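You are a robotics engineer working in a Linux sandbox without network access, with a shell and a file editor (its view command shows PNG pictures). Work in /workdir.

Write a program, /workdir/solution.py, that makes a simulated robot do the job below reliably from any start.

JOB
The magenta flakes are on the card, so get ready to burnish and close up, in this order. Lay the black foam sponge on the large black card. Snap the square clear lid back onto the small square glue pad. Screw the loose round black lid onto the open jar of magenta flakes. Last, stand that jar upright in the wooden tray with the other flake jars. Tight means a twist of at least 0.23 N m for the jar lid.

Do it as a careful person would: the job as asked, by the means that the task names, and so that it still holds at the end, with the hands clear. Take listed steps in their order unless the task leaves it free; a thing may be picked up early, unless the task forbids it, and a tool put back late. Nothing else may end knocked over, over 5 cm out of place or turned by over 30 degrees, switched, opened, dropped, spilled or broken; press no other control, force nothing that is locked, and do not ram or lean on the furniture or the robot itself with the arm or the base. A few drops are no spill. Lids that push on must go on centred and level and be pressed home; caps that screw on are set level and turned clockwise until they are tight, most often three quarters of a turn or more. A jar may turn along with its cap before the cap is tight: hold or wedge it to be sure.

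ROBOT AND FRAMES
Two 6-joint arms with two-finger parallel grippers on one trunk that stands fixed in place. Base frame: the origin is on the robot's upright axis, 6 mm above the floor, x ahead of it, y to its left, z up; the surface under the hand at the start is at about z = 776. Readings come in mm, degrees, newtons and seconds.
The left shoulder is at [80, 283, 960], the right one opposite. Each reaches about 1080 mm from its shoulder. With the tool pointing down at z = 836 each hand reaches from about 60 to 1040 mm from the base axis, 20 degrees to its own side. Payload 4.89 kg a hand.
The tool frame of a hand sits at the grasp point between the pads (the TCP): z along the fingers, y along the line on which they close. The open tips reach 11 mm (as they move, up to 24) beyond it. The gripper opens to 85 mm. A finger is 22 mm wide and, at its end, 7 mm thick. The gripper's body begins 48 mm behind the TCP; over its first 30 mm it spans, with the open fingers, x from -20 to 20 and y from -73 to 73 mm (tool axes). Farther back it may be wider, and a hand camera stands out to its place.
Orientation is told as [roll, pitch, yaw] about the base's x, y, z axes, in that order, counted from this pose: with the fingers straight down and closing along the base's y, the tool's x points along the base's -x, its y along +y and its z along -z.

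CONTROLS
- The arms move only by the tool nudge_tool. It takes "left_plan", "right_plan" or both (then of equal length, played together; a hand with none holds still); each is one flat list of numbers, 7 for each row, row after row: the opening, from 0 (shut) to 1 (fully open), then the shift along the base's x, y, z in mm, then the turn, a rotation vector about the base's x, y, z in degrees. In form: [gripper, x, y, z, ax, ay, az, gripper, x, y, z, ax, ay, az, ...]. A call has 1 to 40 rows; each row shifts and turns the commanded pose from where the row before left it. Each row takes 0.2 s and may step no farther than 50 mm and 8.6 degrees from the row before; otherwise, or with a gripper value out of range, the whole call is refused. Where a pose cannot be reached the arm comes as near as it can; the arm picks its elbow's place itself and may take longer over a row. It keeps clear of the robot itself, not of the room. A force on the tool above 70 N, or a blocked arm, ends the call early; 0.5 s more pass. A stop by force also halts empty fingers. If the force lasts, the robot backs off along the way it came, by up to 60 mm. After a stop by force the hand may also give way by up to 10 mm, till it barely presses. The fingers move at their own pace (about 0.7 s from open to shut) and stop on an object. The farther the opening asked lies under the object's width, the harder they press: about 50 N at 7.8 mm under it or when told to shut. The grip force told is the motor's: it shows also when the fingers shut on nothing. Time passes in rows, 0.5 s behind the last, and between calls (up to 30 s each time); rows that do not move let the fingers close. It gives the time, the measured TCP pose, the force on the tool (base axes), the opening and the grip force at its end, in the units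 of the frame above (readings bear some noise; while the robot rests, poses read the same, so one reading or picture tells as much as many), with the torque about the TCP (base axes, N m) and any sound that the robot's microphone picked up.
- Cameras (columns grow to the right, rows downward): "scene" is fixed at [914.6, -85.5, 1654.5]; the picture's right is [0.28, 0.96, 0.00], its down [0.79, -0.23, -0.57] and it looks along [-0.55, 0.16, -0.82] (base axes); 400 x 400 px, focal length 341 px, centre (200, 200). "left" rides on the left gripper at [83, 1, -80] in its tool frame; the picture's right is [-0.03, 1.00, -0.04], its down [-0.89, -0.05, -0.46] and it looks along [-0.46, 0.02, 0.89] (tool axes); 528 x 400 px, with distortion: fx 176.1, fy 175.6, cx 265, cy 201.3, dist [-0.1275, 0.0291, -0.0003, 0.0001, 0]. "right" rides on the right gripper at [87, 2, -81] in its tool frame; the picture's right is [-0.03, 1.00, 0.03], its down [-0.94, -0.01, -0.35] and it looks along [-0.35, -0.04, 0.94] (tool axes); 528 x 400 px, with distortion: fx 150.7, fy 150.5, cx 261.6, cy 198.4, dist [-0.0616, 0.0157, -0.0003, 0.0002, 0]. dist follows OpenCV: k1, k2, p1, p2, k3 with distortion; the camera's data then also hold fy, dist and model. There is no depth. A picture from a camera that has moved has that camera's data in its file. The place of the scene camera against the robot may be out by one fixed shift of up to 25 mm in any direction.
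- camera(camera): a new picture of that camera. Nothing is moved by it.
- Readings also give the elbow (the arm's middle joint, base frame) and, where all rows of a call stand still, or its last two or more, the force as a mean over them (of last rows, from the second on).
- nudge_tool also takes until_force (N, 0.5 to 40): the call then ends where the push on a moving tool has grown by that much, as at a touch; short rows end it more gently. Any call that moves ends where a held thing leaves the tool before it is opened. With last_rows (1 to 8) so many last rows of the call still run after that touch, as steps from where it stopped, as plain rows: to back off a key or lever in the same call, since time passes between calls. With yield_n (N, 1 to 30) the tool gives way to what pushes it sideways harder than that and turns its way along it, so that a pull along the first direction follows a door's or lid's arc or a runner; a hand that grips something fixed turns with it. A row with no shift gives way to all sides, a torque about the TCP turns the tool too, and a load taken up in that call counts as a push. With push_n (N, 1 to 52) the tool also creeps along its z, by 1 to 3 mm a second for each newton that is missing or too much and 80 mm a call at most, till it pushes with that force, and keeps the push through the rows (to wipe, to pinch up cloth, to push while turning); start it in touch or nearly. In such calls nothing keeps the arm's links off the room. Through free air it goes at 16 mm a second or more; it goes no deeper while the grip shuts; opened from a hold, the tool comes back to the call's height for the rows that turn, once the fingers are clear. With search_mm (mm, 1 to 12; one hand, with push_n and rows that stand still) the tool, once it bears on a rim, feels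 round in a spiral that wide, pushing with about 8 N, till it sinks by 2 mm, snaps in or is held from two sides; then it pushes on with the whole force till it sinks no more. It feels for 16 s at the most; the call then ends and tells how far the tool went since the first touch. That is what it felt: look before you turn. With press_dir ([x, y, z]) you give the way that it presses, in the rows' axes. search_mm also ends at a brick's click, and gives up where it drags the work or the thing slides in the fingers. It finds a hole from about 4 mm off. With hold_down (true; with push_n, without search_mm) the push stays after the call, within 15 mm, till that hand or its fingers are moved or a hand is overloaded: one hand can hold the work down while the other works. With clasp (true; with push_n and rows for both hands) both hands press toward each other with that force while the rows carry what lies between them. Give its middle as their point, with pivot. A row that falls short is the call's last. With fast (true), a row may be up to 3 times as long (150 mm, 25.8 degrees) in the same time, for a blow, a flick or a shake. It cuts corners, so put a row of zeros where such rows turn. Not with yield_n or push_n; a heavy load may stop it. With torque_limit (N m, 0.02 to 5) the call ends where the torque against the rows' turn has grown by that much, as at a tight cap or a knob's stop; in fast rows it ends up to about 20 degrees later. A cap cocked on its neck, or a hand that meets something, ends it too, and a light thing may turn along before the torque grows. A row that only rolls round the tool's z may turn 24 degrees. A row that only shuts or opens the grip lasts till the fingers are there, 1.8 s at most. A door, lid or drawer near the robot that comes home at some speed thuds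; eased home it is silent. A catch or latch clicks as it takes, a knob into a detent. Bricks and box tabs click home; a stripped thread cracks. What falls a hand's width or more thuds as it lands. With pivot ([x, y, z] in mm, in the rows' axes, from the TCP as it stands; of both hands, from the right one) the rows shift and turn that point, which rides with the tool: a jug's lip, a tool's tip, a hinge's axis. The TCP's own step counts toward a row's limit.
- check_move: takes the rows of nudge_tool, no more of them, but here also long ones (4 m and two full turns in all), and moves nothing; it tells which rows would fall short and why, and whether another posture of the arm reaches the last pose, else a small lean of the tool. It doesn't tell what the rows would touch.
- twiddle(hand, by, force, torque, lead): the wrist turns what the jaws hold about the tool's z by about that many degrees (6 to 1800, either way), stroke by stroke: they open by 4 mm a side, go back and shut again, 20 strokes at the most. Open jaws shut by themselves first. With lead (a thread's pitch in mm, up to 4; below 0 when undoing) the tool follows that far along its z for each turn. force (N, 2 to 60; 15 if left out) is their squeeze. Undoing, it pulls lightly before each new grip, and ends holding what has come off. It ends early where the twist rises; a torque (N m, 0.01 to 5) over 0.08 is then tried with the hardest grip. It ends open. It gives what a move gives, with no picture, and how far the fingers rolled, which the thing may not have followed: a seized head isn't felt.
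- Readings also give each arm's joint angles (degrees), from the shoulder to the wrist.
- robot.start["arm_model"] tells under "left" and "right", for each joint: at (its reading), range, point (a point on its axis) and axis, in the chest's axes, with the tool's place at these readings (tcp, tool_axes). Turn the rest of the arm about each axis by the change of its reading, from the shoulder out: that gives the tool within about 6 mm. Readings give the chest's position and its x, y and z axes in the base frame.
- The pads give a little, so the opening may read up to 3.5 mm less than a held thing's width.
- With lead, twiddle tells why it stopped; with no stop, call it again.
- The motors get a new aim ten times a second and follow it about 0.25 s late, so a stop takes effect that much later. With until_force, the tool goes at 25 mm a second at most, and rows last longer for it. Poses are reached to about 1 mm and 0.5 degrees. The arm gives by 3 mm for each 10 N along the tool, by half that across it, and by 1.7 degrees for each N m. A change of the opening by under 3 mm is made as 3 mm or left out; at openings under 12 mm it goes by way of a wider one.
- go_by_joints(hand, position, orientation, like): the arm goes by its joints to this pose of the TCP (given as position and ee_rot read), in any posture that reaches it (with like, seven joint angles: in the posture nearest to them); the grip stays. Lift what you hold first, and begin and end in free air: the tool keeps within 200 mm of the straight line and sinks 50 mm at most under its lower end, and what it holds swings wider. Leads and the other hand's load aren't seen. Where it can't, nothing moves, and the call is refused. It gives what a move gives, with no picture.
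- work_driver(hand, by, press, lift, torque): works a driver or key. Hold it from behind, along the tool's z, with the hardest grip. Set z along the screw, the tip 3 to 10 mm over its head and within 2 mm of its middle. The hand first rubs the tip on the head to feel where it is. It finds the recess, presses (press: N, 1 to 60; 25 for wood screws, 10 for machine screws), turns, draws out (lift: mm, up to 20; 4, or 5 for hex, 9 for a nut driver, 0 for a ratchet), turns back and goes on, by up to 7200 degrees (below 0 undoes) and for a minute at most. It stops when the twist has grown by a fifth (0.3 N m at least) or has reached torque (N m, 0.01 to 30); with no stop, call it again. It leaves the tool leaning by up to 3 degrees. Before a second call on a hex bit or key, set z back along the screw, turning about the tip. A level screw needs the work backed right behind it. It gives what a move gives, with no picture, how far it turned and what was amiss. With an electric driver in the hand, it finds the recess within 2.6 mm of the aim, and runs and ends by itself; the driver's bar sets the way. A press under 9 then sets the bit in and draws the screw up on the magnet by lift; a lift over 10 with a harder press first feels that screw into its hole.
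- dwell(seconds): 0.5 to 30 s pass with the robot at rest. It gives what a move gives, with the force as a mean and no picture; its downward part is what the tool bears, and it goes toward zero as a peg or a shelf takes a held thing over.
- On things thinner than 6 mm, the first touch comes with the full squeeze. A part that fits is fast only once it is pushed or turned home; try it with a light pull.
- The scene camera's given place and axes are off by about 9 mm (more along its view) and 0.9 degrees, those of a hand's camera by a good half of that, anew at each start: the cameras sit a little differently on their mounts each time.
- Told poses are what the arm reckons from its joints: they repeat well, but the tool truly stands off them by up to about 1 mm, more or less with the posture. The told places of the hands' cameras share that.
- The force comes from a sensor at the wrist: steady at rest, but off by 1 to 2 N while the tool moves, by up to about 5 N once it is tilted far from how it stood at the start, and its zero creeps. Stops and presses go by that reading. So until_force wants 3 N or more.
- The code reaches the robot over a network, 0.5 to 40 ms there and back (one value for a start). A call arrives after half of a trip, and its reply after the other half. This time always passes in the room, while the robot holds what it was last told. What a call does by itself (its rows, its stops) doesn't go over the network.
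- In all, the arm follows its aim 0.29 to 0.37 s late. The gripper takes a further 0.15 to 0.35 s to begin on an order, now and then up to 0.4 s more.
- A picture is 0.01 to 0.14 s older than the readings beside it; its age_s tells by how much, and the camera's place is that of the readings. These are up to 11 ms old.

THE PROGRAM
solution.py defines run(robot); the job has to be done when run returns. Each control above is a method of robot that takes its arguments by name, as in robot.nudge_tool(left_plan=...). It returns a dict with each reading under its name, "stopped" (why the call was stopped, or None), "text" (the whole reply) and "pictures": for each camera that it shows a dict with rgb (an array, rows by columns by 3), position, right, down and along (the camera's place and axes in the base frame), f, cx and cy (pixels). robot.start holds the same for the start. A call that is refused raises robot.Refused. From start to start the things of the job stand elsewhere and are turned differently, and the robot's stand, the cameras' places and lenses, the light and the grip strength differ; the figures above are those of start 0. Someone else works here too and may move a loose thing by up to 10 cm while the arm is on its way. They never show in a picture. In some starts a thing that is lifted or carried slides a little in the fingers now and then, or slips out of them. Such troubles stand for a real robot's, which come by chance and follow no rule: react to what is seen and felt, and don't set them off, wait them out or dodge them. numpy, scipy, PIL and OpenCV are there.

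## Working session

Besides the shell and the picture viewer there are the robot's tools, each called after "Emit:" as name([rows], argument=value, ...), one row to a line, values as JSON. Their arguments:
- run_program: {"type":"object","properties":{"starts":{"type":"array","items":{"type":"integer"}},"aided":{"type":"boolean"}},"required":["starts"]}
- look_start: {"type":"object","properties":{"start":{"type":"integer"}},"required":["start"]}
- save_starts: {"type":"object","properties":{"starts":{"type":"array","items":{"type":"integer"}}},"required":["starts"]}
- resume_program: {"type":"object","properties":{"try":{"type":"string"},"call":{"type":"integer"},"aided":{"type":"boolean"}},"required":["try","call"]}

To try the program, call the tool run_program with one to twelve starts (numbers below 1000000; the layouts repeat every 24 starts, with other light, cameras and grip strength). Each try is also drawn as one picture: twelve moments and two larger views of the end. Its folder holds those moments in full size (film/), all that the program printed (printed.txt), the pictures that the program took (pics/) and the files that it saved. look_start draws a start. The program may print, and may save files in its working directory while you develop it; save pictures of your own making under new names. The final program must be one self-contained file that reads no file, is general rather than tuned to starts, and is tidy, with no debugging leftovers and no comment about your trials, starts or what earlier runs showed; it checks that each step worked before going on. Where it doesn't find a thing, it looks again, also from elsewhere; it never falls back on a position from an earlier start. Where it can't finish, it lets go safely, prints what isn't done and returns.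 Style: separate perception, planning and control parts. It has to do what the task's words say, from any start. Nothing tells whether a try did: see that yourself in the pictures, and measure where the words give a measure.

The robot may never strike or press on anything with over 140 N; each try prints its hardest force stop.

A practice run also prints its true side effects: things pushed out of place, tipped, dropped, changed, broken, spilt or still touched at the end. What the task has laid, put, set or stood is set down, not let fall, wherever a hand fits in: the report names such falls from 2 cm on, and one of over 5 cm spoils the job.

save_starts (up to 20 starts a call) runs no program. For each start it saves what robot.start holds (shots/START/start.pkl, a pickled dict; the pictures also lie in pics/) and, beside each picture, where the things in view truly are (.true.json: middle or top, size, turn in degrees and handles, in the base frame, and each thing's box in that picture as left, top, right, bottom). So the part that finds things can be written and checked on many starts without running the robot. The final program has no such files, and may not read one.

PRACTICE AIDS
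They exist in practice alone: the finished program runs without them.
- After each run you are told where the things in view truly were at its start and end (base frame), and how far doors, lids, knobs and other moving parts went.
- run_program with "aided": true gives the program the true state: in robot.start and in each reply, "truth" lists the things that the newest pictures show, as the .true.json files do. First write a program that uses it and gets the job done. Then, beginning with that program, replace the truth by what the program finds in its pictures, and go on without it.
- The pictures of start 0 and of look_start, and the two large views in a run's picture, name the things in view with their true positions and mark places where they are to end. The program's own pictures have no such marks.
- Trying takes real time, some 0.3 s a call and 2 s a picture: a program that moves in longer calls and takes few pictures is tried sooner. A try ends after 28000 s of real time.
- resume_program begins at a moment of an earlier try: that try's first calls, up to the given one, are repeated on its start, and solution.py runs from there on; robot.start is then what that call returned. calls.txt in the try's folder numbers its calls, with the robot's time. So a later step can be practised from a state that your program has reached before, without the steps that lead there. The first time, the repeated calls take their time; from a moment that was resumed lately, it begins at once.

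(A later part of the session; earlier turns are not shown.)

Emit:
run_program(starts=[20,107,44,45,46,47,72,73,74,80], aided=true)

```text
start 20: the program ran to its end; ended at 529 s after 301 calls; force stops 0; side effects: none; picture: runs/031_start20/film.png
truly, at the start (base frame, mm): burnishing sponge middle [826.0, 216.0, 797.0]; large black card middle [669.0, -67.0, 784.0], its own corners [[559.0, 74.0, 784.0], [564.0, -212.0, 784.0], [780.0, -208.0, 784.0], [775.0, 78.0, 784.0]], 100% lying open; mini stamp pad middle [384.0, 14.0, 789.0], turned 17.0 degrees; magenta flake jar middle [318.0, 79.0, 795.0], turned 114.0 degrees; wooden jar tray top [368.0, 423.0, 785.0], turned -40.0 degrees; paper sheet middle [692.0, -38.0, 783.0], its own corners [[579.0, 98.0, 783.0], [588.0, -181.0, 783.0], [804.0, -174.0, 783.0], [795.0, 105.0, 783.0]], 100% lying open; soft mop brush middle [593.0, 356.0, 789.0], turned -11.0 degrees; paper sheet middle [700.0, -39.0, 784.0], its own corners [[588.0, 97.0, 784.0], [597.0, -182.0, 784.0], [813.0, -175.0, 787.0], [804.0, 104.0, 784.0]], 100% lying open; heart stamp middle [679.0, 358.0, 806.0], turned -89.0 degrees; glue pen middle [617.0, -318.0, 790.0], turned -98.0 degrees; pen cap middle [665.0, -326.0, 790.0], turned -98.0 degrees; ring stamp middle [690.0, 286.0, 806.0], turned -38.0 degrees; star stamp middle [733.0, 411.0, 806.0], turned -57.0 degrees; jar lid middle [424.0, -63.0, 787.0], turned -94.0 degrees; jar lid middle [729.0, 473.0, 805.0], turned -128.0 degrees; jar lid middle [385.0, 444.0, 809.0], turned -57.0 degrees
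truly, at the end (base frame, mm): burnishing sponge middle [672.0, -64.0, 797.0]; large black card middle [669.0, -67.0, 784.0], its own corners [[559.0, 74.0, 784.0], [564.0, -212.0, 784.0], [780.0, -208.0, 784.0], [775.0, 78.0, 784.0]], 100% lying open; mini stamp pad middle [384.0, 14.0, 789.0], turned 17.0 degrees; wooden jar tray top [368.0, 423.0, 785.0], turned -40.0 degrees; jar lid middle [345.0, 477.0, 809.0], turned -82.0 degrees; jar lid middle [385.0, 444.0, 809.0], turned -57.0 degrees; jar lid middle [311.0, 436.0, 809.0], turned -7.0 degrees; wooden jar tray middle [368.0, 423.0, 790.0], turned -40.0 degrees; jar lid middle [389.0, 390.0, 809.0], turned -92.0 degrees; card blank middle [604.0, -621.0, 782.0], its own corners [[530.0, -568.0, 782.0], [529.0, -673.0, 782.0], [677.0, -674.0, 782.0], [678.0, -569.0, 782.0]], 100% lying open; card blank middle [601.0, -751.0, 782.0], its own corners [[534.0, -689.0, 782.0], [520.0, -793.0, 782.0], [667.0, -813.0, 782.0], [681.0, -709.0, 782.0]], 100% lying open; small dish middle [683.0, 575.0, 796.0], turned -107.0 degrees; soft mop brush middle [593.0, 356.0, 789.0], turned -11.0 degrees; jar lid middle [729.0, 473.0, 805.0], turned -128.0 degrees; glue pen middle [617.0, -318.0, 790.0], turned -98.0 degrees; card blank middle [597.0, -886.0, 782.0], its own corners [[525.0, -831.0, 782.0], [522.0, -936.0, 782.0], [670.0, -941.0, 782.0], [673.0, -836.0, 782.0]], 100% lying open
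truly, parts that move: window box lid turns from 0 (shut) to 170 (open) degrees: -0 at the start, -0 to -0 on the way, -0 at the end; box dust tab turns from 95 (shut) to 0 (open) degrees: 0 at the start, 0 to 0 on the way, 0 at the end; box flap turns from 0 (shut) to 150 (open) degrees: 88 at the start, 88 to 88 on the way, 88 at the end; dial turns from 0 (shut) to 355 (open) degrees: 0 at the start, 0 to 0 on the way, 0 at the end; kitchen scale tare button slides from 0 (shut) to 2 (open) mm: -0 at the start, -0 to -0 on the way, -0 at the end
430 The jar's lid is turned to 0.38 N m.
529 The job is done.

start 107: the program ran to its end; ended at 641 s after 384 calls; force stops 0; side effects: none; picture: runs/031_start107/film.png
truly, at the start (base frame, mm): burnishing sponge middle [815.0, 260.0, 791.0]; large black card middle [658.0, -22.0, 778.0], its own corners [[548.0, 119.0, 778.0], [552.0, -167.0, 777.0], [768.0, -164.0, 778.0], [764.0, 122.0, 778.0]], 100% lying open; mini stamp pad middle [323.0, -222.0, 782.0], turned 6.0 degrees; magenta flake jar middle [478.0, 273.0, 788.0], turned 30.0 degrees; wooden jar tray top [334.0, 126.0, 779.0], turned -96.0 degrees; pen cap middle [652.0, -281.0, 783.0], turned -99.0 degrees; glue pen middle [604.0, -273.0, 783.0], turned -99.0 degrees; jar lid middle [366.0, 175.0, 802.0], turned -138.0 degrees; jar lid middle [361.0, 123.0, 802.0], turned -113.0 degrees; soft mop brush middle [585.0, 402.0, 783.0], turned -174.0 degrees; jar lid middle [312.0, 181.0, 802.0], turned -63.0 degrees; ring stamp middle [682.0, 335.0, 799.0], turned -114.0 degrees; small non-stick sheet middle [812.0, -313.0, 777.0], its own corners [[856.0, -228.0, 777.0], [719.0, -289.0, 777.0], [768.0, -399.0, 777.0],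 [905.0, -337.0, 777.0]], 100% lying open; wooden jar tray middle [334.0, 126.0, 784.0], turned -96.0 degrees; paper sheet middle [689.0, 6.0, 777.0], its own corners [[577.0, 142.0, 777.0], [585.0, -137.0, 777.0], [801.0, -130.0, 780.0], [793.0, 148.0, 777.0]], 100% lying open; paper sheet middle [680.0, 7.0, 777.0], its own corners [[568.0, 143.0, 777.0], [576.0, -136.0, 777.0], [792.0, -130.0, 777.0], [784.0, 150.0, 777.0]], 100% lying open
truly, at the end (base frame, mm): burnishing sponge middle [659.0, -21.0, 791.0]; large black card middle [658.0, -22.0, 778.0], its own corners [[548.0, 119.0, 778.0], [552.0, -167.0, 777.0], [768.0, -164.0, 778.0], [764.0, 122.0, 778.0]], 100% lying open; mini stamp pad middle [323.0, -222.0, 782.0], turned 6.0 degrees; wooden jar tray top [334.0, 126.0, 779.0], turned -96.0 degrees; card blank middle [590.0, -576.0, 775.0], its own corners [[517.0, -522.0, 775.0], [515.0, -627.0, 775.0], [663.0, -629.0, 775.0], [665.0, -524.0, 775.0]], 100% lying open; card blank middle [586.0, -706.0, 775.0], its own corners [[520.0, -644.0, 775.0], [506.0, -748.0, 775.0], [652.0, -768.0, 775.0], [667.0, -664.0, 775.0]], 100% lying open; small dish middle [668.0, 614.0, 789.0], turned -143.0 degrees; soft mop brush middle [585.0, 402.0, 783.0], turned -174.0 degrees; jar lid middle [697.0, 528.0, 798.0], turned -120.0 degrees; card blank middle [582.0, -841.0, 775.0], its own corners [[510.0, -786.0, 775.0], [507.0, -891.0, 775.0], [654.0, -896.0, 775.0], [658.0, -791.0, 775.0]], 100% lying open; heart stamp middle [680.0, 439.0, 799.0], turned -116.0 degrees; kitchen scale middle [676.0, 843.0, 784.0], turned -54.0 degrees; ring stamp middle [682.0, 335.0, 799.0], turned -114.0 degrees; glue pen middle [604.0, -273.0, 783.0], turned -99.0 degrees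; pad lid middle [323.0, -222.0, 787.0], turned -83.0 degrees; kitchen timer middle [779.0, 742.0, 792.0], turned -116.0 degrees
truly, parts that move: window box lid turns from 0 (shut) to 170 (open) degrees: -0 at the start, -0 to -0 on the way, -0 at the end; box flap turns from 0 (shut) to 150 (open) degrees: 88 at the start, 88 to 88 on the way, 88 at the end; box dust tab turns from 95 (shut) to 0 (open) degrees: -0 at the start, -0 to -0 on the way, -0 at the end; kitchen scale tare button slides from 0 (shut) to 2 (open) mm: -0 at the start, -0 to -0 on the way, -0 at the end; heat tool switch slides from 0 (shut) to 14 (open) mm: 0 at the start, 0 to 0 on the way, 0 at the end; dial turns from 0 (shut) to 355 (open) degrees: 0 at the start, 0 to 0 on the way, 0 at the end
547 The jar's lid is turned to 0.39 N m.
641 The job is done.

start 44: the program ran to its end; ended at 548 s after 304 calls; force stops 0; side effects: none; picture: runs/031_start44/film.png
truly, at the start (base frame, mm): burnishing sponge middle [826.0, 216.0, 797.0]; large black card middle [669.0, -67.0, 784.0], its own corners [[559.0, 74.0, 784.0], [564.0, -212.0, 784.0], [780.0, -208.0, 784.0], [775.0, 78.0, 784.0]], 100% lying open; mini stamp pad middle [384.0, 14.0, 789.0], turned 17.0 degrees; magenta flake jar middle [318.0, 79.0, 795.0], turned 114.0 degrees; wooden jar tray top [368.0, 423.0, 785.0], turned -40.0 degrees; heart stamp middle [679.0, 358.0, 806.0], turned -89.0 degrees; star stamp middle [733.0, 411.0, 806.0], turned -57.0 degrees; jar lid middle [729.0, 473.0, 805.0], turned -128.0 degrees; empty jar middle [729.0, 473.0, 795.0], turned -128.0 degrees; ring stamp middle [690.0, 286.0, 806.0], turned -38.0 degrees; soft mop brush middle [593.0, 356.0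, 789.0], turned -11.0 degrees; jar lid middle [424.0, -63.0, 787.0], turned -94.0 degrees; small dish middle [683.0, 575.0, 796.0], turned -107.0 degrees; glue pen middle [617.0, -318.0, 790.0], turned -98.0 degrees; pad lid middle [409.0, -292.0, 787.0], turned -34.0 degrees; pen cap middle [665.0, -326.0, 790.0], turned -98.0 degrees
truly, at the end (base frame, mm): burnishing sponge middle [665.0, -71.0, 797.0]; large black card middle [669.0, -67.0, 784.0], its own corners [[559.0, 74.0, 784.0], [564.0, -212.0, 784.0], [780.0, -208.0, 784.0], [775.0, 78.0, 784.0]], 100% lying open; mini stamp pad middle [383.0, 15.0, 789.0], turned 17.0 degrees; wooden jar tray top [368.0, 423.0, 785.0], turned -40.0 degrees; jar lid middle [345.0, 477.0, 809.0], turned -82.0 degrees; jar lid middle [385.0, 444.0, 809.0], turned -57.0 degrees; jar lid middle [311.0, 436.0, 809.0], turned -7.0 degrees; wooden jar tray middle [368.0, 423.0, 790.0], turned -40.0 degrees; jar lid middle [391.0, 387.0, 809.0], turned -95.0 degrees; card blank middle [604.0, -621.0, 782.0], its own corners [[530.0, -568.0, 782.0], [529.0, -673.0, 782.0], [677.0, -674.0, 782.0], [678.0, -569.0, 782.0]], 100% lying open; card blank middle [601.0, -751.0, 782.0], its own corners [[534.0, -689.0, 782.0], [520.0, -793.0, 782.0], [667.0, -813.0, 782.0], [681.0, -709.0, 782.0]], 100% lying open; small dish middle [683.0, 575.0, 796.0], turned -107.0 degrees; soft mop brush middle [593.0, 356.0, 789.0], turned -11.0 degrees; jar lid middle [729.0, 473.0, 805.0], turned -128.0 degrees; glue pen middle [617.0, -318.0, 790.0], turned -98.0 degrees; empty jar middle [729.0, 473.0, 795.0], turned -128.0 degrees
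truly, parts that move: dial turns from 0 (shut) to 355 (open) degrees: 0 at the start, 0 to 0 on the way, 0 at the end; window box lid turns from 0 (shut) to 170 (open) degrees: -0 at the start, -0 to -0 on the way, -0 at the end; box dust tab turns from 95 (shut) to 0 (open) degrees: 0 at the start, 0 to 0 on the way, 0 at the end; box flap turns from 0 (shut) to 150 (open) degrees: 88 at the start, 88 to 88 on the way, 88 at the end; kitchen scale tare button slides from 0 (shut) to 2 (open) mm: -0 at the start, -0 to -0 on the way, -0 at the end
447 The jar's lid is turned to 0.39 N m.
548 The job is done.

start 45: the program ran to its end; ended at 679 s after 384 calls; force stops 0; side effects: none; picture: runs/031_start45/film.png
truly, at the start (base frame, mm): burnishing sponge middle [736.0, 318.0, 789.0]; large black card middle [617.0, 18.0, 776.0], its own corners [[489.0, 143.0, 776.0], [532.0, -140.0, 776.0], [745.0, -107.0, 776.0], [703.0, 175.0, 776.0]], 100% lying open; mini stamp pad middle [474.0, -304.0, 781.0], turned -178.0 degrees; magenta flake jar middle [315.0, -89.0, 787.0], turned -110.0 degrees; wooden jar tray top [263.0, 316.0, 777.0], turned 96.0 degrees; glue pen middle [598.0, -238.0, 781.0], turned -91.0 degrees; pen cap middle [647.0, -239.0, 782.0], turned -91.0 degrees; pad lid middle [396.0, -243.0, 779.0], turned -65.0 degrees; blister tray middle [729.0, 315.0, 784.0], turned -74.0 degrees; ring stamp middle [582.0, 373.0, 798.0], turned -91.0 degrees; paper sheet middle [645.0, 50.0, 776.0], its own corners [[515.0, 170.0, 776.0], [561.0, -106.0, 776.0], [774.0, -70.0, 779.0], [728.0, 205.0, 776.0]], 100% lying open; paper sheet middle [636.0, 50.0, 775.0], its own corners [[506.0, 170.0, 775.0], [552.0, -106.0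, 775.0], [765.0, -70.0, 775.0], [719.0, 205.0, 775.0]], 100% lying open; star stamp middle [667.0, 440.0, 798.0], turned -31.0 degrees; box dust tab middle [836.0, 318.0, 791.0], turned to 0.0 degrees (shut 95.0, open 0.0); jar lid middle [373.0, -11.0, 779.0], turned -86.0 degrees; window box lid middle [912.0, 71.0, 863.0], turned to -0.0 degrees (shut 0.0, open 170.0)
truly, at the end (base frame, mm): burnishing sponge middle [618.0, 19.0, 789.0]; large black card middle [617.0, 18.0, 776.0], its own corners [[489.0, 143.0, 776.0], [532.0, -140.0, 776.0], [745.0, -107.0, 776.0], [703.0, 175.0, 776.0]], 100% lying open; mini stamp pad middle [487.0, -305.0, 781.0], turned -178.0 degrees; wooden jar tray top [263.0, 316.0, 777.0], turned 96.0 degrees; heart stamp middle [564.0, 458.0, 798.0], turned -80.0 degrees; soft mop brush middle [488.0, 428.0, 781.0], turned -165.0 degrees; card blank middle [625.0, -540.0, 773.0], its own corners [[545.0, -497.0, 773.0], [557.0, -601.0, 773.0], [704.0, -583.0, 773.0], [692.0, -479.0, 773.0]], 100% lying open; card blank middle [638.0, -669.0, 773.0], its own corners [[565.0, -617.0, 773.0], [564.0, -722.0, 773.0], [712.0, -722.0, 773.0], [713.0, -617.0, 773.0]], 100% lying open; jar lid middle [272.0, 356.0, 801.0], turned -111.0 degrees; ring stamp middle [582.0, 373.0, 798.0], turned -91.0 degrees; star stamp middle [667.0, 440.0, 798.0], turned -31.0 degrees; pad lid middle [487.0, -305.0, 785.0], turned -88.0 degrees; wooden jar tray middle [263.0, 316.0, 782.0], turned 96.0 degrees; jar lid middle [236.0, 313.0, 800.0], turned 79.0 degrees; card blank middle [652.0, -804.0, 773.0], its own corners [[573.0, -759.0, 773.0], [584.0, -863.0, 773.0], [731.0, -848.0, 773.0], [721.0, -744.0, 773.0]], 100% lying open; jar lid middle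 [295.0, 268.0, 800.0], turned 129.0 degrees
truly, parts that move: box dust tab turns from 95 (shut) to 0 (open) degrees: 0 at the start, 0 to 0 on the way, 0 at the end; window box lid turns from 0 (shut) to 170 (open) degrees: -0 at the start, -0 to -0 on the way, -0 at the end; box flap turns from 0 (shut) to 150 (open) degrees: 88 at the start, 88 to 88 on the way, 88 at the end; kitchen scale tare button slides from 0 (shut) to 2 (open) mm: -0 at the start, -0 to -0 on the way, -0 at the end; dial turns from 0 (shut) to 355 (open) degrees: 0 at the start, 0 to 0 on the way, 0 at the end; heat tool switch slides from 0 (shut) to 14 (open) mm: 0 at the start, 0 to 0 on the way, 0 at the end; embosser lever turns from -14 (shut) to 1 (open) degrees: -14 at the start, -14 to -14 on the way, -14 at the end
287 Trouble while trying to snap the clear lid onto the glue pad: the lid did not snap on.
575 The jar's lid is turned to 0.39 N m.
679 The job is done.

start 46: the program ran to its end; ended at 540 s after 302 calls; force stops 0; side effects: none; picture: runs/031_start46/film.png
truly, at the start (base frame, mm): burnishing sponge middle [781.0, 350.0, 796.0]; large black card middle [661.0, 50.0, 783.0], its own corners [[534.0, 176.0, 783.0], [575.0, -107.0, 783.0], [789.0, -76.0, 783.0], [748.0, 207.0, 783.0]], 100% lying open; mini stamp pad middle [417.0, -148.0, 787.0], turned -91.0 degrees; magenta flake jar middle [387.0, 169.0, 793.0], turned -91.0 degrees; wooden jar tray top [358.0, 437.0, 784.0], turned -151.0 degrees; jar lid middle [416.0, 438.0, 807.0], turned 167.0 degrees; soft mop brush middle [532.0, 461.0, 788.0], turned -3.0 degrees; ring stamp middle [616.0, 426.0, 804.0], turned -65.0 degrees; glue pen middle [641.0, -205.0, 788.0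], turned -91.0 degrees; jar lid middle [371.0, 413.0, 807.0], turned -168.0 degrees; jar lid middle [390.0, 485.0, 807.0], turned -118.0 degrees; silver flake jar middle [371.0, 413.0, 797.0], turned -168.0 degrees; pad lid middle [436.0, -228.0, 786.0], turned -48.0 degrees; heart stamp middle [619.0, 524.0, 804.0], turned -132.0 degrees; pen cap middle [689.0, -207.0, 789.0], turned -91.0 degrees; jar lid middle [417.0, 23.0, 785.0], turned -86.0 degrees
truly, at the end (base frame, mm): burnishing sponge middle [659.0, 50.0, 796.0]; large black card middle [661.0, 50.0, 783.0], its own corners [[534.0, 176.0, 783.0], [575.0, -107.0, 783.0], [789.0, -76.0, 783.0], [748.0, 207.0, 783.0]], 100% lying open; mini stamp pad middle [418.0, -148.0, 787.0], turned -89.0 degrees; wooden jar tray top [358.0, 437.0, 784.0], turned -151.0 degrees; jar lid middle [390.0, 485.0, 807.0], turned -118.0 degrees; green flake jar middle [390.0, 485.0, 797.0], turned -118.0 degrees; jar lid middle [416.0, 438.0, 807.0], turned 167.0 degrees; jar lid middle [371.0, 413.0, 807.0], turned -168.0 degrees; jar lid middle [317.0, 429.0, 807.0], turned -82.0 degrees; wooden jar tray middle [358.0, 437.0, 789.0], turned -151.0 degrees; soft mop brush middle [532.0, 461.0, 788.0], turned -3.0 degrees; small dish middle [599.0, 694.0, 795.0], turned -109.0 degrees; heart stamp middle [619.0, 524.0, 804.0], turned -132.0 degrees; jar lid middle [645.0, 600.0, 803.0], turned -28.0 degrees; empty jar middle [645.0, 600.0, 793.0], turned -28.0 degrees; ring stamp middle [616.0, 426.0, 804.0], turned -65.0 degrees
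truly, parts that move: window box lid turns from 0 (shut) to 170 (open) degrees: -0 at the start, -0 to -0 on the way, -0 at the end; box flap turns from 0 (shut) to 150 (open) degrees: 88 at the start, 88 to 88 on the way, 88 at the end; box dust tab turns from 95 (shut) to 0 (open) degrees: -0 at the start, -0 to -0 on the way, -0 at the end; heat tool switch slides from 0 (shut) to 14 (open) mm: 0 at the start, 0 to 0 on the way, 0 at the end; dial turns from 0 (shut) to 355 (open) degrees: 0 at the start, 0 to 0 on the way, 0 at the end
437 The jar's lid is turned to 0.39 N m.
540 The job is done.

start 47: the program ran to its end; ended at 551 s after 301 calls; force stops 0; side effects: none; picture: runs/031_start47/film.png
truly, at the start (base frame, mm): burnishing sponge middle [771.0, 303.0, 794.0]; large black card middle [641.0, 8.0, 781.0], its own corners [[518.0, 138.0, 781.0], [549.0, -146.0, 780.0], [763.0, -122.0, 781.0], [732.0, 162.0, 781.0]], 100% lying open; mini stamp pad middle [327.0, -93.0, 785.0], turned 118.0 degrees; magenta flake jar middle [452.0, -78.0, 791.0], turned 146.0 degrees; wooden jar tray top [359.0, 325.0, 782.0], turned 136.0 degrees; ring stamp middle [634.0, 377.0, 802.0], turned -97.0 degrees; glue pen middle [611.0, -246.0, 786.0], turned -93.0 degrees; jar lid middle [415.0, 308.0, 805.0], turned 169.0 degrees; pad lid middle [408.0, -245.0, 784.0], turned -39.0 degrees; soft mop brush middle [528.0, 423.0, 786.0], turned -168.0 degrees; heart stamp middle [651.0, 430.0, 802.0], turned -49.0 degrees; green flake jar middle [415.0, 308.0, 795.0], turned 169.0 degrees; pen cap middle [659.0, -250.0, 787.0], turned -93.0 degrees; jar lid middle [378.0, 269.0, 805.0], turned 94.0 degrees; blister tray middle [764.0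, 300.0, 789.0], turned -76.0 degrees; gold flake jar middle [378.0, 269.0, 795.0], turned 94.0 degrees
truly, at the end (base frame, mm): burnishing sponge middle [642.0, 7.0, 794.0]; large black card middle [641.0, 8.0, 781.0], its own corners [[518.0, 138.0, 781.0], [549.0, -146.0, 780.0], [763.0, -122.0, 781.0], [732.0, 162.0, 781.0]], 100% lying open; mini stamp pad middle [327.0, -93.0, 785.0], turned 118.0 degrees; wooden jar tray top [359.0, 325.0, 782.0], turned 136.0 degrees; small dish middle [608.0, 651.0, 793.0], turned -103.0 degrees; jar lid middle [639.0, 566.0, 801.0], turned -51.0 degrees; jar lid middle [340.0, 360.0, 805.0], turned -90.0 degrees; card blank middle [625.0, -550.0, 778.0], its own corners [[547.0, -503.0, 778.0], [555.0, -608.0, 778.0], [703.0, -596.0, 778.0], [694.0, -491.0, 778.0]], 100% lying open; soft mop brush middle [528.0, 423.0, 786.0], turned -168.0 degrees; card blank middle [633.0, -679.0, 778.0], its own corners [[562.0, -624.0, 778.0], [557.0, -729.0, 778.0], [705.0, -735.0, 778.0], [709.0, -630.0, 778.0]], 100% lying open; jar lid middle [415.0, 308.0, 805.0], turned 169.0 degrees; wooden jar tray middle [359.0, 325.0, 787.0], turned 136.0 degrees; jar lid middle [340.0, 305.0, 805.0], turned 119.0 degrees; heart stamp middle [651.0, 430.0, 802.0], turned -49.0 degrees; ring stamp middle [634.0, 377.0, 802.0], turned -97.0 degrees; jar lid middle [378.0, 269.0, 805.0], turned 94.0 degrees
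truly, parts that move: window box lid turns from 0 (shut) to 170 (open) degrees: -0 at the start, -0 to -0 on the way, -0 at the end; box dust tab turns from 95 (shut) to 0 (open) degrees: 0 at the start, 0 to 0 on the way, 0 at the end; box flap turns from 0 (shut) to 150 (open) degrees: 88 at the start, 88 to 88 on the way, 88 at the end; kitchen scale tare button slides from 0 (shut) to 2 (open) mm: -0 at the start, -0 to -0 on the way, -0 at the end; heat tool switch slides from 0 (shut) to 14 (open) mm: 0 at the start, 0 to 0 on the way, 0 at the end; dial turns from 0 (shut) to 355 (open) degrees: 0 at the start, 0 to 0 on the way, 0 at the end
450 The jar's lid is turned to 0.40 N m.
551 The job is done.

start 72: the program ran to its end; ended at 508 s after 283 calls; force stops 1, the hardest at 71 N; side effects: none; picture: runs/031_start72/film.png
truly, at the start (base frame, mm): burnishing sponge middle [742.0, 281.0, 789.0]; large black card middle [610.0, -14.0, 776.0], its own corners [[487.0, 117.0, 776.0], [517.0, -167.0, 776.0], [732.0, -145.0, 777.0], [702.0, 140.0, 776.0]], 100% lying open; mini stamp pad middle [311.0, -191.0, 781.0], turned 52.0 degrees; magenta flake jar middle [365.0, 173.0, 787.0], turned 146.0 degrees; wooden jar tray top [311.0, 327.0, 777.0], turned -176.0 degrees; glue pen middle [579.0, -268.0, 782.0], turned -93.0 degrees; pen cap middle [627.0, -272.0, 782.0], turned -93.0 degrees; heart stamp middle [630.0, 373.0, 798.0], turned -110.0 degrees; star stamp middle [720.0, 476.0, 798.0], turned -137.0 degrees; ring stamp middle [544.0, 421.0, 798.0], turned -71.0 degrees; small non-stick sheet middle [789.0, -290.0, 776.0], its own corners [[825.0, -201.0, 776.0], [694.0, -274.0, 776.0], [753.0, -379.0, 776.0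], [884.0, -306.0, 776.0]], 100% lying open; pad lid middle [374.0, -281.0, 780.0], turned -123.0 degrees; blister tray middle [734.0, 278.0, 784.0], turned -77.0 degrees; paper sheet middle [629.0, 17.0, 776.0], its own corners [[505.0, 143.0, 776.0], [539.0, -134.0, 776.0], [753.0, -109.0, 776.0], [720.0, 169.0, 776.0]], 100% lying open; jar lid middle [619.0, 544.0, 797.0], turned -48.0 degrees; paper sheet middle [638.0, 17.0, 776.0], its own corners [[514.0, 143.0, 776.0], [548.0, -135.0, 776.0], [762.0, -109.0, 779.0], [729.0, 168.0, 776.0]], 100% lying open
truly, at the end (base frame, mm): burnishing sponge middle [612.0, -16.0, 789.0]; large black card middle [610.0, -14.0, 776.0], its own corners [[487.0, 117.0, 776.0], [517.0, -167.0, 776.0], [732.0, -145.0, 777.0], [702.0, 140.0, 776.0]], 100% lying open; mini stamp pad middle [312.0, -192.0, 781.0], turned 54.0 degrees; wooden jar tray top [311.0, 327.0, 777.0], turned -176.0 degrees; small dish middle [561.0, 617.0, 788.0], turned -140.0 degrees; card blank middle [591.0, -571.0, 774.0], its own corners [[514.0, -524.0, 774.0], [521.0, -629.0, 774.0], [669.0, -618.0, 774.0], [661.0, -513.0, 774.0]], 100% lying open; ring stamp middle [544.0, 421.0, 798.0], turned -71.0 degrees; jar lid middle [361.0, 357.0, 801.0], turned -143.0 degrees; card blank middle [599.0, -701.0, 774.0], its own corners [[528.0, -645.0, 774.0], [523.0, -750.0, 774.0], [670.0, -757.0, 774.0], [675.0, -652.0, 774.0]], 100% lying open; soft mop brush middle [497.0, 402.0, 781.0], turned -6.0 degrees; dial middle [662.0, 709.0, 821.0], turned to 0.0 degrees (shut 0.0, open 355.0); kitchen timer middle [662.0, 709.0, 791.0], turned -108.0 degrees; jar lid middle [272.0, 338.0, 801.0], turned -63.0 degrees; jar lid middle [364.0, 304.0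, 801.0], turned 142.0 degrees; wooden jar tray middle [311.0, 327.0, 782.0], turned -176.0 degrees; jar lid middle [312.0, 300.0, 801.0], turned 167.0 degrees
truly, parts that move: box dust tab turns from 95 (shut) to 0 (open) degrees: 0 at the start, 0 to 0 on the way, 0 at the end; window box lid turns from 0 (shut) to 170 (open) degrees: -0 at the start, -0 to -0 on the way, -0 at the end; box flap turns from 0 (shut) to 150 (open) degrees: 88 at the start, 88 to 88 on the way, 88 at the end; kitchen scale tare button slides from 0 (shut) to 2 (open) mm: -0 at the start, -0 to -0 on the way, -0 at the end; dial turns from 0 (shut) to 355 (open) degrees: 0 at the start, 0 to 0 on the way, 0 at the end; heat tool switch slides from 0 (shut) to 14 (open) mm: 0 at the start, 0 to 0 on the way, 0 at the end
411 The jar's lid is turned to 0.39 N m.
508 The job is done.

start 73: the program ran to its end; ended at 520 s after 298 calls; force stops 0; side effects: none; picture: runs/031_start73/film.png
truly, at the start (base frame, mm): burnishing sponge middle [756.0, 257.0, 802.0]; large black card middle [611.0, -31.0, 789.0], its own corners [[495.0, 105.0, 789.0], [512.0, -180.0, 788.0], [727.0, -168.0, 789.0], [711.0, 118.0, 789.0]], 100% lying open; mini stamp pad middle [255.0, -130.0, 793.0], turned 27.0 degrees; magenta flake jar middle [375.0, 69.0, 799.0], turned -110.0 degrees; wooden jar tray top [388.0, 374.0, 790.0], turned 177.0 degrees; ring stamp middle [603.0, 371.0, 810.0], turned -23.0 degrees; heart stamp middle [587.0, 440.0, 810.0], turned -137.0 degrees; star stamp middle [704.0, 438.0, 810.0], turned -56.0 degrees; jar lid middle [651.0, 520.0, 809.0], turned -81.0 degrees; soft mop brush middle [520.0, 389.0, 794.0], turned -170.0 degrees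; glue pen middle [569.0, -284.0, 794.0], turned -96.0 degrees; empty jar middle [651.0, 520.0, 799.0], turned -81.0 degrees; jar lid middle [441.0, 398.0, 813.0], turned -150.0 degrees; pen cap middle [617.0, -290.0, 794.0], turned -96.0 degrees; jar lid middle [438.0, 344.0, 813.0], turned 135.0 degrees; blister tray middle [749.0, 255.0, 797.0], turned -79.0 degrees
truly, at the end (base frame, mm): burnishing sponge middle [611.0, -34.0, 802.0]; large black card middle [611.0, -31.0, 789.0], its own corners [[495.0, 105.0, 789.0], [512.0, -180.0, 788.0], [727.0, -168.0, 789.0], [711.0, 118.0, 789.0]], 100% lying open; mini stamp pad middle [256.0, -130.0, 793.0], turned 27.0 degrees; wooden jar tray top [388.0, 374.0, 790.0], turned 177.0 degrees; card blank middle [568.0, -587.0, 786.0], its own corners [[492.0, -537.0, 786.0], [495.0, -642.0, 786.0], [643.0, -638.0, 786.0], [640.0, -533.0, 786.0]], 100% lying open; jar lid middle [441.0, 398.0, 813.0], turned -150.0 degrees; small dish middle [599.0, 599.0, 800.0], turned -115.0 degrees; jar lid middle [350.0, 388.0, 813.0], turned -89.0 degrees; card blank middle [570.0, -717.0, 786.0], its own corners [[501.0, -658.0, 786.0], [491.0, -763.0, 786.0], [639.0, -777.0, 786.0], [648.0, -672.0, 786.0]], 100% lying open; wooden jar tray middle [388.0, 374.0, 795.0], turned 177.0 degrees; heart stamp middle [587.0, 440.0, 810.0], turned -137.0 degrees; jar lid middle [386.0, 347.0, 813.0], turned 160.0 degrees; jar lid middle [438.0, 344.0, 813.0], turned 135.0 degrees; jar lid middle [651.0, 520.0, 809.0], turned -81.0 degrees; empty jar middle [651.0, 520.0, 799.0], turned -81.0 degrees; soft mop brush middle [520.0, 389.0, 794.0], turned -170.0 degrees
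truly, parts that move: window box lid turns from 0 (shut) to 170 (open) degrees: -0 at the start, -0 to -0 on the way, -0 at the end; box flap turns from 0 (shut) to 150 (open) degrees: 88 at the start, 88 to 88 on the way, 88 at the end; box dust tab turns from 95 (shut) to 0 (open) degrees: -0 at the start, -0 to -0 on the way, -0 at the end; dial turns from 0 (shut) to 355 (open) degrees: 0 at the start, 0 to 0 on the way, 0 at the end; kitchen scale tare button slides from 0 (shut) to 2 (open) mm: -0 at the start, -0 to -0 on the way, -0 at the end; heat tool switch slides from 0 (shut) to 14 (open) mm: 0 at the start, 0 to 0 on the way, 0 at the end
421 The jar's lid is turned to 0.38 N m.
520 The job is done.

start 74: the program ran to its end; ended at 536 s after 294 calls; force stops 0; side effects: none; picture: runs/031_start74/film.png
truly, at the start (base frame, mm): burnishing sponge middle [901.0, 171.0, 790.0]; large black card middle [772.0, -125.0, 777.0], its own corners [[649.0, 5.0, 777.0], [681.0, -279.0, 777.0], [895.0, -255.0, 777.0], [863.0, 29.0, 777.0]], 100% lying open; mini stamp pad middle [435.0, -264.0, 782.0], turned 168.0 degrees; magenta flake jar middle [448.0, 103.0, 788.0], turned 122.0 degrees; wooden jar tray top [423.0, 369.0, 778.0], turned -115.0 degrees; glue pen middle [744.0, -379.0, 783.0], turned -93.0 degrees; pen cap middle [792.0, -383.0, 783.0], turned -93.0 degrees; soft mop brush middle [656.0, 290.0, 782.0], turned -6.0 degrees; ring stamp middle [724.0, 223.0, 799.0], turned -25.0 degrees; jar lid middle [448.0, 358.0, 802.0], turned -132.0 degrees; pad lid middle [524.0, -374.0, 780.0], turned -30.0 degrees; jar lid middle [470.0, 405.0, 802.0], turned -157.0 degrees; wooden jar tray middle [423.0, 369.0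, 783.0], turned -115.0 degrees; heart stamp middle [742.0, 343.0, 799.0], turned -124.0 degrees; jar lid middle [421.0, 428.0, 802.0], turned -82.0 degrees; jar lid middle [527.0, -144.0, 780.0], turned -88.0 degrees
truly, at the end (base frame, mm): burnishing sponge middle [774.0, -125.0, 790.0]; large black card middle [772.0, -125.0, 777.0], its own corners [[649.0, 5.0, 777.0], [681.0, -279.0, 777.0], [895.0, -255.0, 777.0], [863.0, 29.0, 777.0]], 100% lying open; mini stamp pad middle [436.0, -263.0, 782.0], turned 171.0 degrees; wooden jar tray top [424.0, 369.0, 778.0], turned -115.0 degrees; jar lid middle [421.0, 428.0, 802.0], turned -82.0 degrees; jar lid middle [470.0, 405.0, 802.0], turned -157.0 degrees; jar lid middle [448.0, 358.0, 802.0], turned -132.0 degrees; wooden jar tray middle [424.0, 369.0, 783.0], turned -115.0 degrees; jar lid middle [396.0, 340.0, 802.0], turned -84.0 degrees; kitchen scale tare button middle [673.0, 652.0, 793.0], slid to -0.0 (shut 0.0, open 2.0); small dish middle [718.0, 521.0, 789.0], turned -87.0 degrees; pad lid middle [436.0, -263.0, 786.0], turned -12.0 degrees; kitchen scale middle [709.0, 747.0, 783.0], turned -53.0 degrees; card blank middle [759.0, -682.0, 775.0], its own corners [[681.0, -636.0, 775.0], [689.0, -741.0, 775.0], [837.0, -729.0, 775.0], [828.0, -624.0, 775.0]], 100% lying open; glue pen middle [744.0, -379.0, 783.0], turned -93.0 degrees; jar lid middle [777.0, 433.0, 798.0], turned -115.0 degrees
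truly, parts that move: box dust tab turns from 95 (shut) to 0 (open) degrees: -0 at the start, -0 to -0 on the way, -0 at the end; window box lid turns from 0 (shut) to 170 (open) degrees: -0 at the start, -0 to -0 on the way, -0 at the end; box flap turns from 0 (shut) to 150 (open) degrees: 88 at the start, 88 to 88 on the way, 88 at the end; kitchen scale tare button slides from 0 (shut) to 2 (open) mm: -0 at the start, -0 to -0 on the way, -0 at the end
434 The jar's lid is turned to 0.39 N m.
536 The job is done.

start 80: the program ran to its end; ended at 545 s after 300 calls; force stops 0; side effects: none; picture: runs/031_start80/film.png
truly, at the start (base frame, mm): burnishing sponge middle [969.0, 105.0, 795.0]; large black card middle [807.0, -175.0, 782.0], its own corners [[699.0, -31.0, 782.0], [699.0, -317.0, 781.0], [915.0, -318.0, 782.0], [915.0, -32.0, 782.0]], 100% lying open; mini stamp pad middle [501.0, -287.0, 786.0], turned -86.0 degrees; wooden jar tray top [593.0, 364.0, 783.0], turned -27.0 degrees; jar lid middle [535.0, 363.0, 806.0], turned 6.0 degrees; jar lid middle [605.0, 388.0, 806.0], turned -44.0 degrees; wooden jar tray middle [593.0, 364.0, 788.0], turned -27.0 degrees; pad lid middle [531.0, -410.0, 785.0], turned -55.0 degrees; soft mop brush middle [741.0, 250.0, 787.0], turned -174.0 degrees; jar lid middle [559.0, 411.0, 806.0], turned -69.0 degrees; jar lid middle [562.0, -166.0, 784.0], turned -95.0 degrees; ring stamp middle [828.0, 213.0, 803.0], turned -64.0 degrees; glue pen middle [750.0, -424.0, 787.0], turned -99.0 degrees; pen cap middle [798.0, -433.0, 787.0], turned -99.0 degrees; heart stamp middle [911.0, 293.0, 803.0], turned -78.0 degrees; jar lid middle [877.0, 386.0, 802.0], turned -59.0 degrees
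truly, at the end (base frame, mm): burnishing sponge middle [805.0, -173.0, 795.0]; large black card middle [807.0, -175.0, 782.0], its own corners [[699.0, -31.0, 782.0], [699.0, -317.0, 781.0], [915.0, -318.0, 782.0], [915.0, -32.0, 782.0]], 100% lying open; mini stamp pad middle [502.0, -288.0, 786.0], turned -86.0 degrees; wooden jar tray top [593.0, 364.0, 783.0], turned -27.0 degrees; jar lid middle [559.0, 411.0, 806.0], turned -69.0 degrees; jar lid middle [535.0, 363.0, 806.0], turned 6.0 degrees; jar lid middle [605.0, 388.0, 806.0], turned -44.0 degrees; wooden jar tray middle [593.0, 364.0, 788.0], turned -27.0 degrees; pad lid middle [502.0, -288.0, 791.0], turned 4.0 degrees; jar lid middle [622.0, 335.0, 806.0], turned -82.0 degrees; card blank middle [731.0, -727.0, 779.0], its own corners [[658.0, -672.0, 779.0], [655.0, -777.0, 779.0], [803.0, -782.0, 779.0], [806.0, -677.0, 779.0]], 100% lying open; glue pen middle [750.0, -424.0, 787.0], turned -99.0 degrees
truly, parts that move: box dust tab turns from 95 (shut) to 0 (open) degrees: 0 at the start, 0 to 0 on the way, 0 at the end; dial turns from 0 (shut) to 355 (open) degrees: 0 at the start, 0 to 0 on the way, 0 at the end; kitchen scale tare button slides from 0 (shut) to 2 (open) mm: -0 at the start, -0 to -0 on the way, -0 at the end; window box lid turns from 0 (shut) to 170 (open) degrees: -0 at the start, -0 to -0 on the way, -0 at the end; box flap turns from 0 (shut) to 150 (open) degrees: 88 at the start, 88 to 88 on the way, 88 at the end
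445 The jar's lid is turned to 0.39 N m.
545 The job is done.
```

```bash
cd /workdir/runs; echo == 107; grep -E "candidates|search|locate" 031_start107/debug.txt | cut -c1-250 | sed -n '2,32p'; echo == 45; awk '$1>195 && $1<292' 031_start45/debug.txt | grep -v "{}  |" | cut -c1-220; echo == 72; grep -n -B3 -A3 -E "\{\} stopped|70 N|above" 031_start72/debug.txt | cut -c1-330
```

```text
== 107
 114.0 candidates  V16 black card [640.00,0.00] 530.00 -> [<black card [659.6 -22.4] y90.0 s1.000 q0.95>] 
 114.0 candidates  V16 wooden tray [640.00,0.00] 530.00 -> [<wooden tray [335.3 126.2] y85.1 s1.000 q0.62>] 
 114.0 candidates  V16 black lid [640.00,0.00] 530.00 -> [<black lid [412.5 -17.5] y0.0 s1.000 q0.97>] 
 114.0 candidates  V16 open jar [640.00,0.00] 530.00 -> [<open jar [478.  275.5] y0.0 s1.000 q0.83>] 
 114.0 candidates  V16 glue pad [640.00,0.00] 530.00 -> [<glue pad [ 323.3 -223.2] y6.4 s1.000 q0.70>] 
 114.0 candidates  V16 sponge [640.00,0.00] 530.00 -> [<sponge [812.8 257.8] y127.1 s1.000 q0.81>,<sponge [ 215.3 -319.7] y42.4 s1.000 q0.62>,<sponge [217.8 320.3] y137.6 s1.000 q0.57>,<sponge [ 222.8 -122.2] y52.9 s1.000 q0.56>] 
 114.0 candidates  V16 clear lid [640.00,0.00] 530.00 -> [<clear lid [442. 276.] y0.0 s1.000 q2.25>,<clear lid [ 392. -264.] y0.0 s1.000 q2.12>,<clear lid [410.  88.] y0.0 s1.000 q1.81>] 
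 139.3 search V2 [812.8 257.8] -> [<sponge [815.7 258.2] y127.1 s1.000 q0.93>]
 139.3 locate  sponge -> [<sponge [815.6 258.8] y-58.2 s1.040 q0.93>,V2] TRUE [815.0, 260.0, 791.0] yNone tNone 
 180.4 search V2 [659.6 -22.5] -> [<sponge [655.  -24.7] y127.1 s1.000 q0.69>]
 196.7 search V2 [ 323.3 -223.2] -> [<glue pad [ 322.8 -222.3] y6.4 s1.000 q0.93>]
 196.7 locate  glue pad -> [<glue pad [ 323.3 -222.2] y6.1 s0.995 q0.93>,V2] TRUE [323.0, -222.0, 782.0] y6.0 t0 [775.0, 790.0]
 209.7 search V2 [442. 276.] -> [<clear lid [473.7 272.7] y42.6 s1.000 q0.23>]
 218.0 search V2 [473.7 272.7] -> [<clear lid [479.3 268.3] y23.7 s1.000 q0.17>]
 231.1 candidates  V3 clear lid [442. 276.] 170 -> [<clear lid [440. 274.] y0.0 s1.000 q1.77>,<clear lid [418. 140.] y0.0 s1.000 q1.30>,<clear lid [420. 190.] y0.0 s1.000 q1.10>,<clear lid [308. 242.] y0.0 s1.000 q1.08>] 
 239.8 search V2 [440. 274.] -> [<clear lid [473.7 271.7] y61.6 s1.000 q0.21>]
 248.5 search V2 [418. 140.] -> [<clear lid [413.7 120.7] y80.5 s1.000 q0.17>]
 294.4 candidates  V16 black card [640.00,0.00] 530.00 -> [<black card [659.6 -22.4] y90.0 s1.000 q0.95>] 
 294.4 candidates  V16 clear lid [640.00,0.00] 530.00 -> [<clear lid [ 396. -268.] y0.0 s1.000 q2.46>,<clear lid [442. 270.] y0.0 s1.000 q2.05>,<clear lid [414. 130.] y0.0 s1.000 q1.58>,<clear lid [410.  80.] y0.0 s1.000 q1.57>] 
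 306.3 search V2 [ 396. -268.] -> [<clear lid [ 388.7 -263.3] y9.5 s1.000 q0.57>]
 306.3 locate  clear lid -> [<clear lid [ 388.8 -263. ] y10.4 s1.003 q0.57>,V2] TRUE [389.0, -263.0, 781.0] y-80.0 t0 [775.0, 787.0]
 348.6 search V2 [ 323.3 -222.2] -> [<covered glue pad [ 322.8 -222.6] y6.4 s1.000 q0.88>]
 348.6 locate  covered glue pad -> [<covered glue pad [ 323.3 -222.3] y6.6 s0.985 q0.88>,V2] TRUE [323.0, -222.0, 782.0] y6.0 t0 [775.0, 790.0]
 383.4 search V2 [478.  275.5] -> [<open jar [478.5 273.5] y0.0 s1.000 q0.95>]
 383.4 locate  open jar -> [<open jar [478. 272.] y5.4 s0.997 q0.95>,V2] TRUE [478.0, 273.0, 788.0] y30.0 t0 [775.0, 802.0]
 395.4 search V2 [412.5 -17.5] -> [<black lid [412.5 -17.5] y0.0 s1.000 q0.97>]
 395.4 locate  black lid -> [<black lid [412.  -18.3] y2.9 s1.009 q0.97>,V2] TRUE [412.0, -18.0, 780.0] y-94.0 t0 [775.0, 786.0]
 438.8 search V2 [478. 272.] -> [<shut jar [478. 272.] y0.0 s1.000 q0.95>]
 438.8 locate  shut jar -> [<shut jar [478.1 271.6] y3.3 s1.022 q0.95>,V2] TRUE [477.0, 272.0, 788.0] y30.0 t0 [775.0, 802.0]
 581.0 search V2 [335.3 126.2] -> [<wooden tray [335.6 126.5] y85.1 s1.000 q0.76>]
 581.0 locate  wooden tray -> [<wooden tray [334.7 125.5] y84.0 s1.000 q0.76>,V2] TRUE [334.0, 126.0, 779.0] y-96.0 tNone 
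== 45
 199.7 search V2 [ 400. -244.] -> [<clear lid [ 396.7 -243.3] y23.7 s1.000 q0.72>]
 199.7 locate  clear lid -> [<clear lid [ 396.2 -243.2] y25.2 s1.007 q0.72>,V2] TRUE [396.0, -243.0, 779.0] y-65.0 t0 [773.0, 786.0]
 213.9   play right 33 {'until_force': 4.0} stopped in row 22  | P([ 396.6 -243.6  794.5] 25.3 [-0.1  0. ]) F[ 1.3 -1.   0.5] tw0.01 w49.1 sq0.3  
 213.9 touch  right P([ 396.2 -243.2  793.1] 25.2 [0. 0.]) 40 -> -0.23 
 219.3 take right clear lid 772.87 -> None | P([ 395.3 -244.1  798.9] 24.8 [-0.2  0. ]) F[ 1.1 -1.1  0.2] tw0.01 w34.8 sq31.2  TRUE [396.0, -243.0, 779.0] y-65.0 t0 [773.0, 786.0]
 219.3 way   [ 395.3 -244.1  798.9] [ 474.5 -304.6  816.8] clear lid -> [[ 410. -296.],795.10] 
 229.2   play right 15 {'until_force': 4.0} stopped in row 9 ( | P([ 474.4 -304.5  807.8] 1.3 [0.2 0.3]) F[ 0.4 -0.2  0.3] tw0.02 w34.8 sq31.3  TRUE [475.0, -304.0, 788.0] y-89.0 t0 [782.0, 795.0]
 229.2 lower_load  right -> 8.67 
 243.9 search V2 [ 474.5 -304.6] -> [<covered glue pad [ 472.7 -305. ] y0.0 s1.000 q0.83>]
 243.9 locate  covered glue pad -> [<covered glue pad [ 472.6 -304.5] y1.0 s0.999 q0.83>,V2] TRUE [473.0, -305.0, 781.0] y-180.0 t0 [773.0, 788.0]
 256.6   play right 32 {'until_force': 4.0} stopped in row 12  | P([ 473.1 -304.1  818.1] 1.0 [-0.4 -0.2]) F[ 0.9 -1.5  1.7] tw0.01 w0.0 sq44.7  
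 256.6 touch  right P([ 472.6 -304.5  793.1] 1.0 [0. 0.]) 38.70 -> 20.12 
 257.9   play right 1 {'push_n': 38}  | P([ 473.9 -304.2  816.6] 1.0 [-0.4  0.2]) F[-1.9 -0.6 34.5] tw-0.01 w0.0 sq44.5  
 259.1   play right 1 {'push_n': 52}  | P([ 474.4 -304.3  816.1] 0.9 [-0.5  0.6]) F[-6.5 -0.7 50. ] tw-0.02 w0.0 sq45.0  
 260.3   play right 1 {'push_n': 52.0}  | P([ 474.4 -304.   816. ] 1.0 [-0.6  0.6]) F[-5.  -2.6 51.8] tw-0.01 w0.0 sq45.0  
 281.0   play right 41 {'until_force': 4.0} stopped in row 30  | P([ 473.  -304.7  792.7] 1.0 [-0.2 -0.4]) F[-0.2 -1.1  0.3] tw-0.00 w58.8 sq0.0  
 281.0 touch  right P([ 472.6 -304.5  793.1] 1.0 [0. 0.]) 55 -> -0.11 
 286.6 take right clear lid 773.10 -> None | P([ 473.2 -304.4  804.7] 1.0 [-0.2 -0.5]) F[ 0.3 -0.6  0.4] tw-0.00 w35.2 sq31.5  TRUE [487.0, -304.0, 786.0] y-89.0 t0 [780.0, 793.0]
 286.6 >>> Trouble while trying to snap the clear lid onto the glue pad: the lid did not snap on.
 286.6 way   [ 473.2 -304.4  804.7] [ 451.8 -232.9   23.6] clear lid -> [[ 462.5 -268.7],795.10] 
== 72
```

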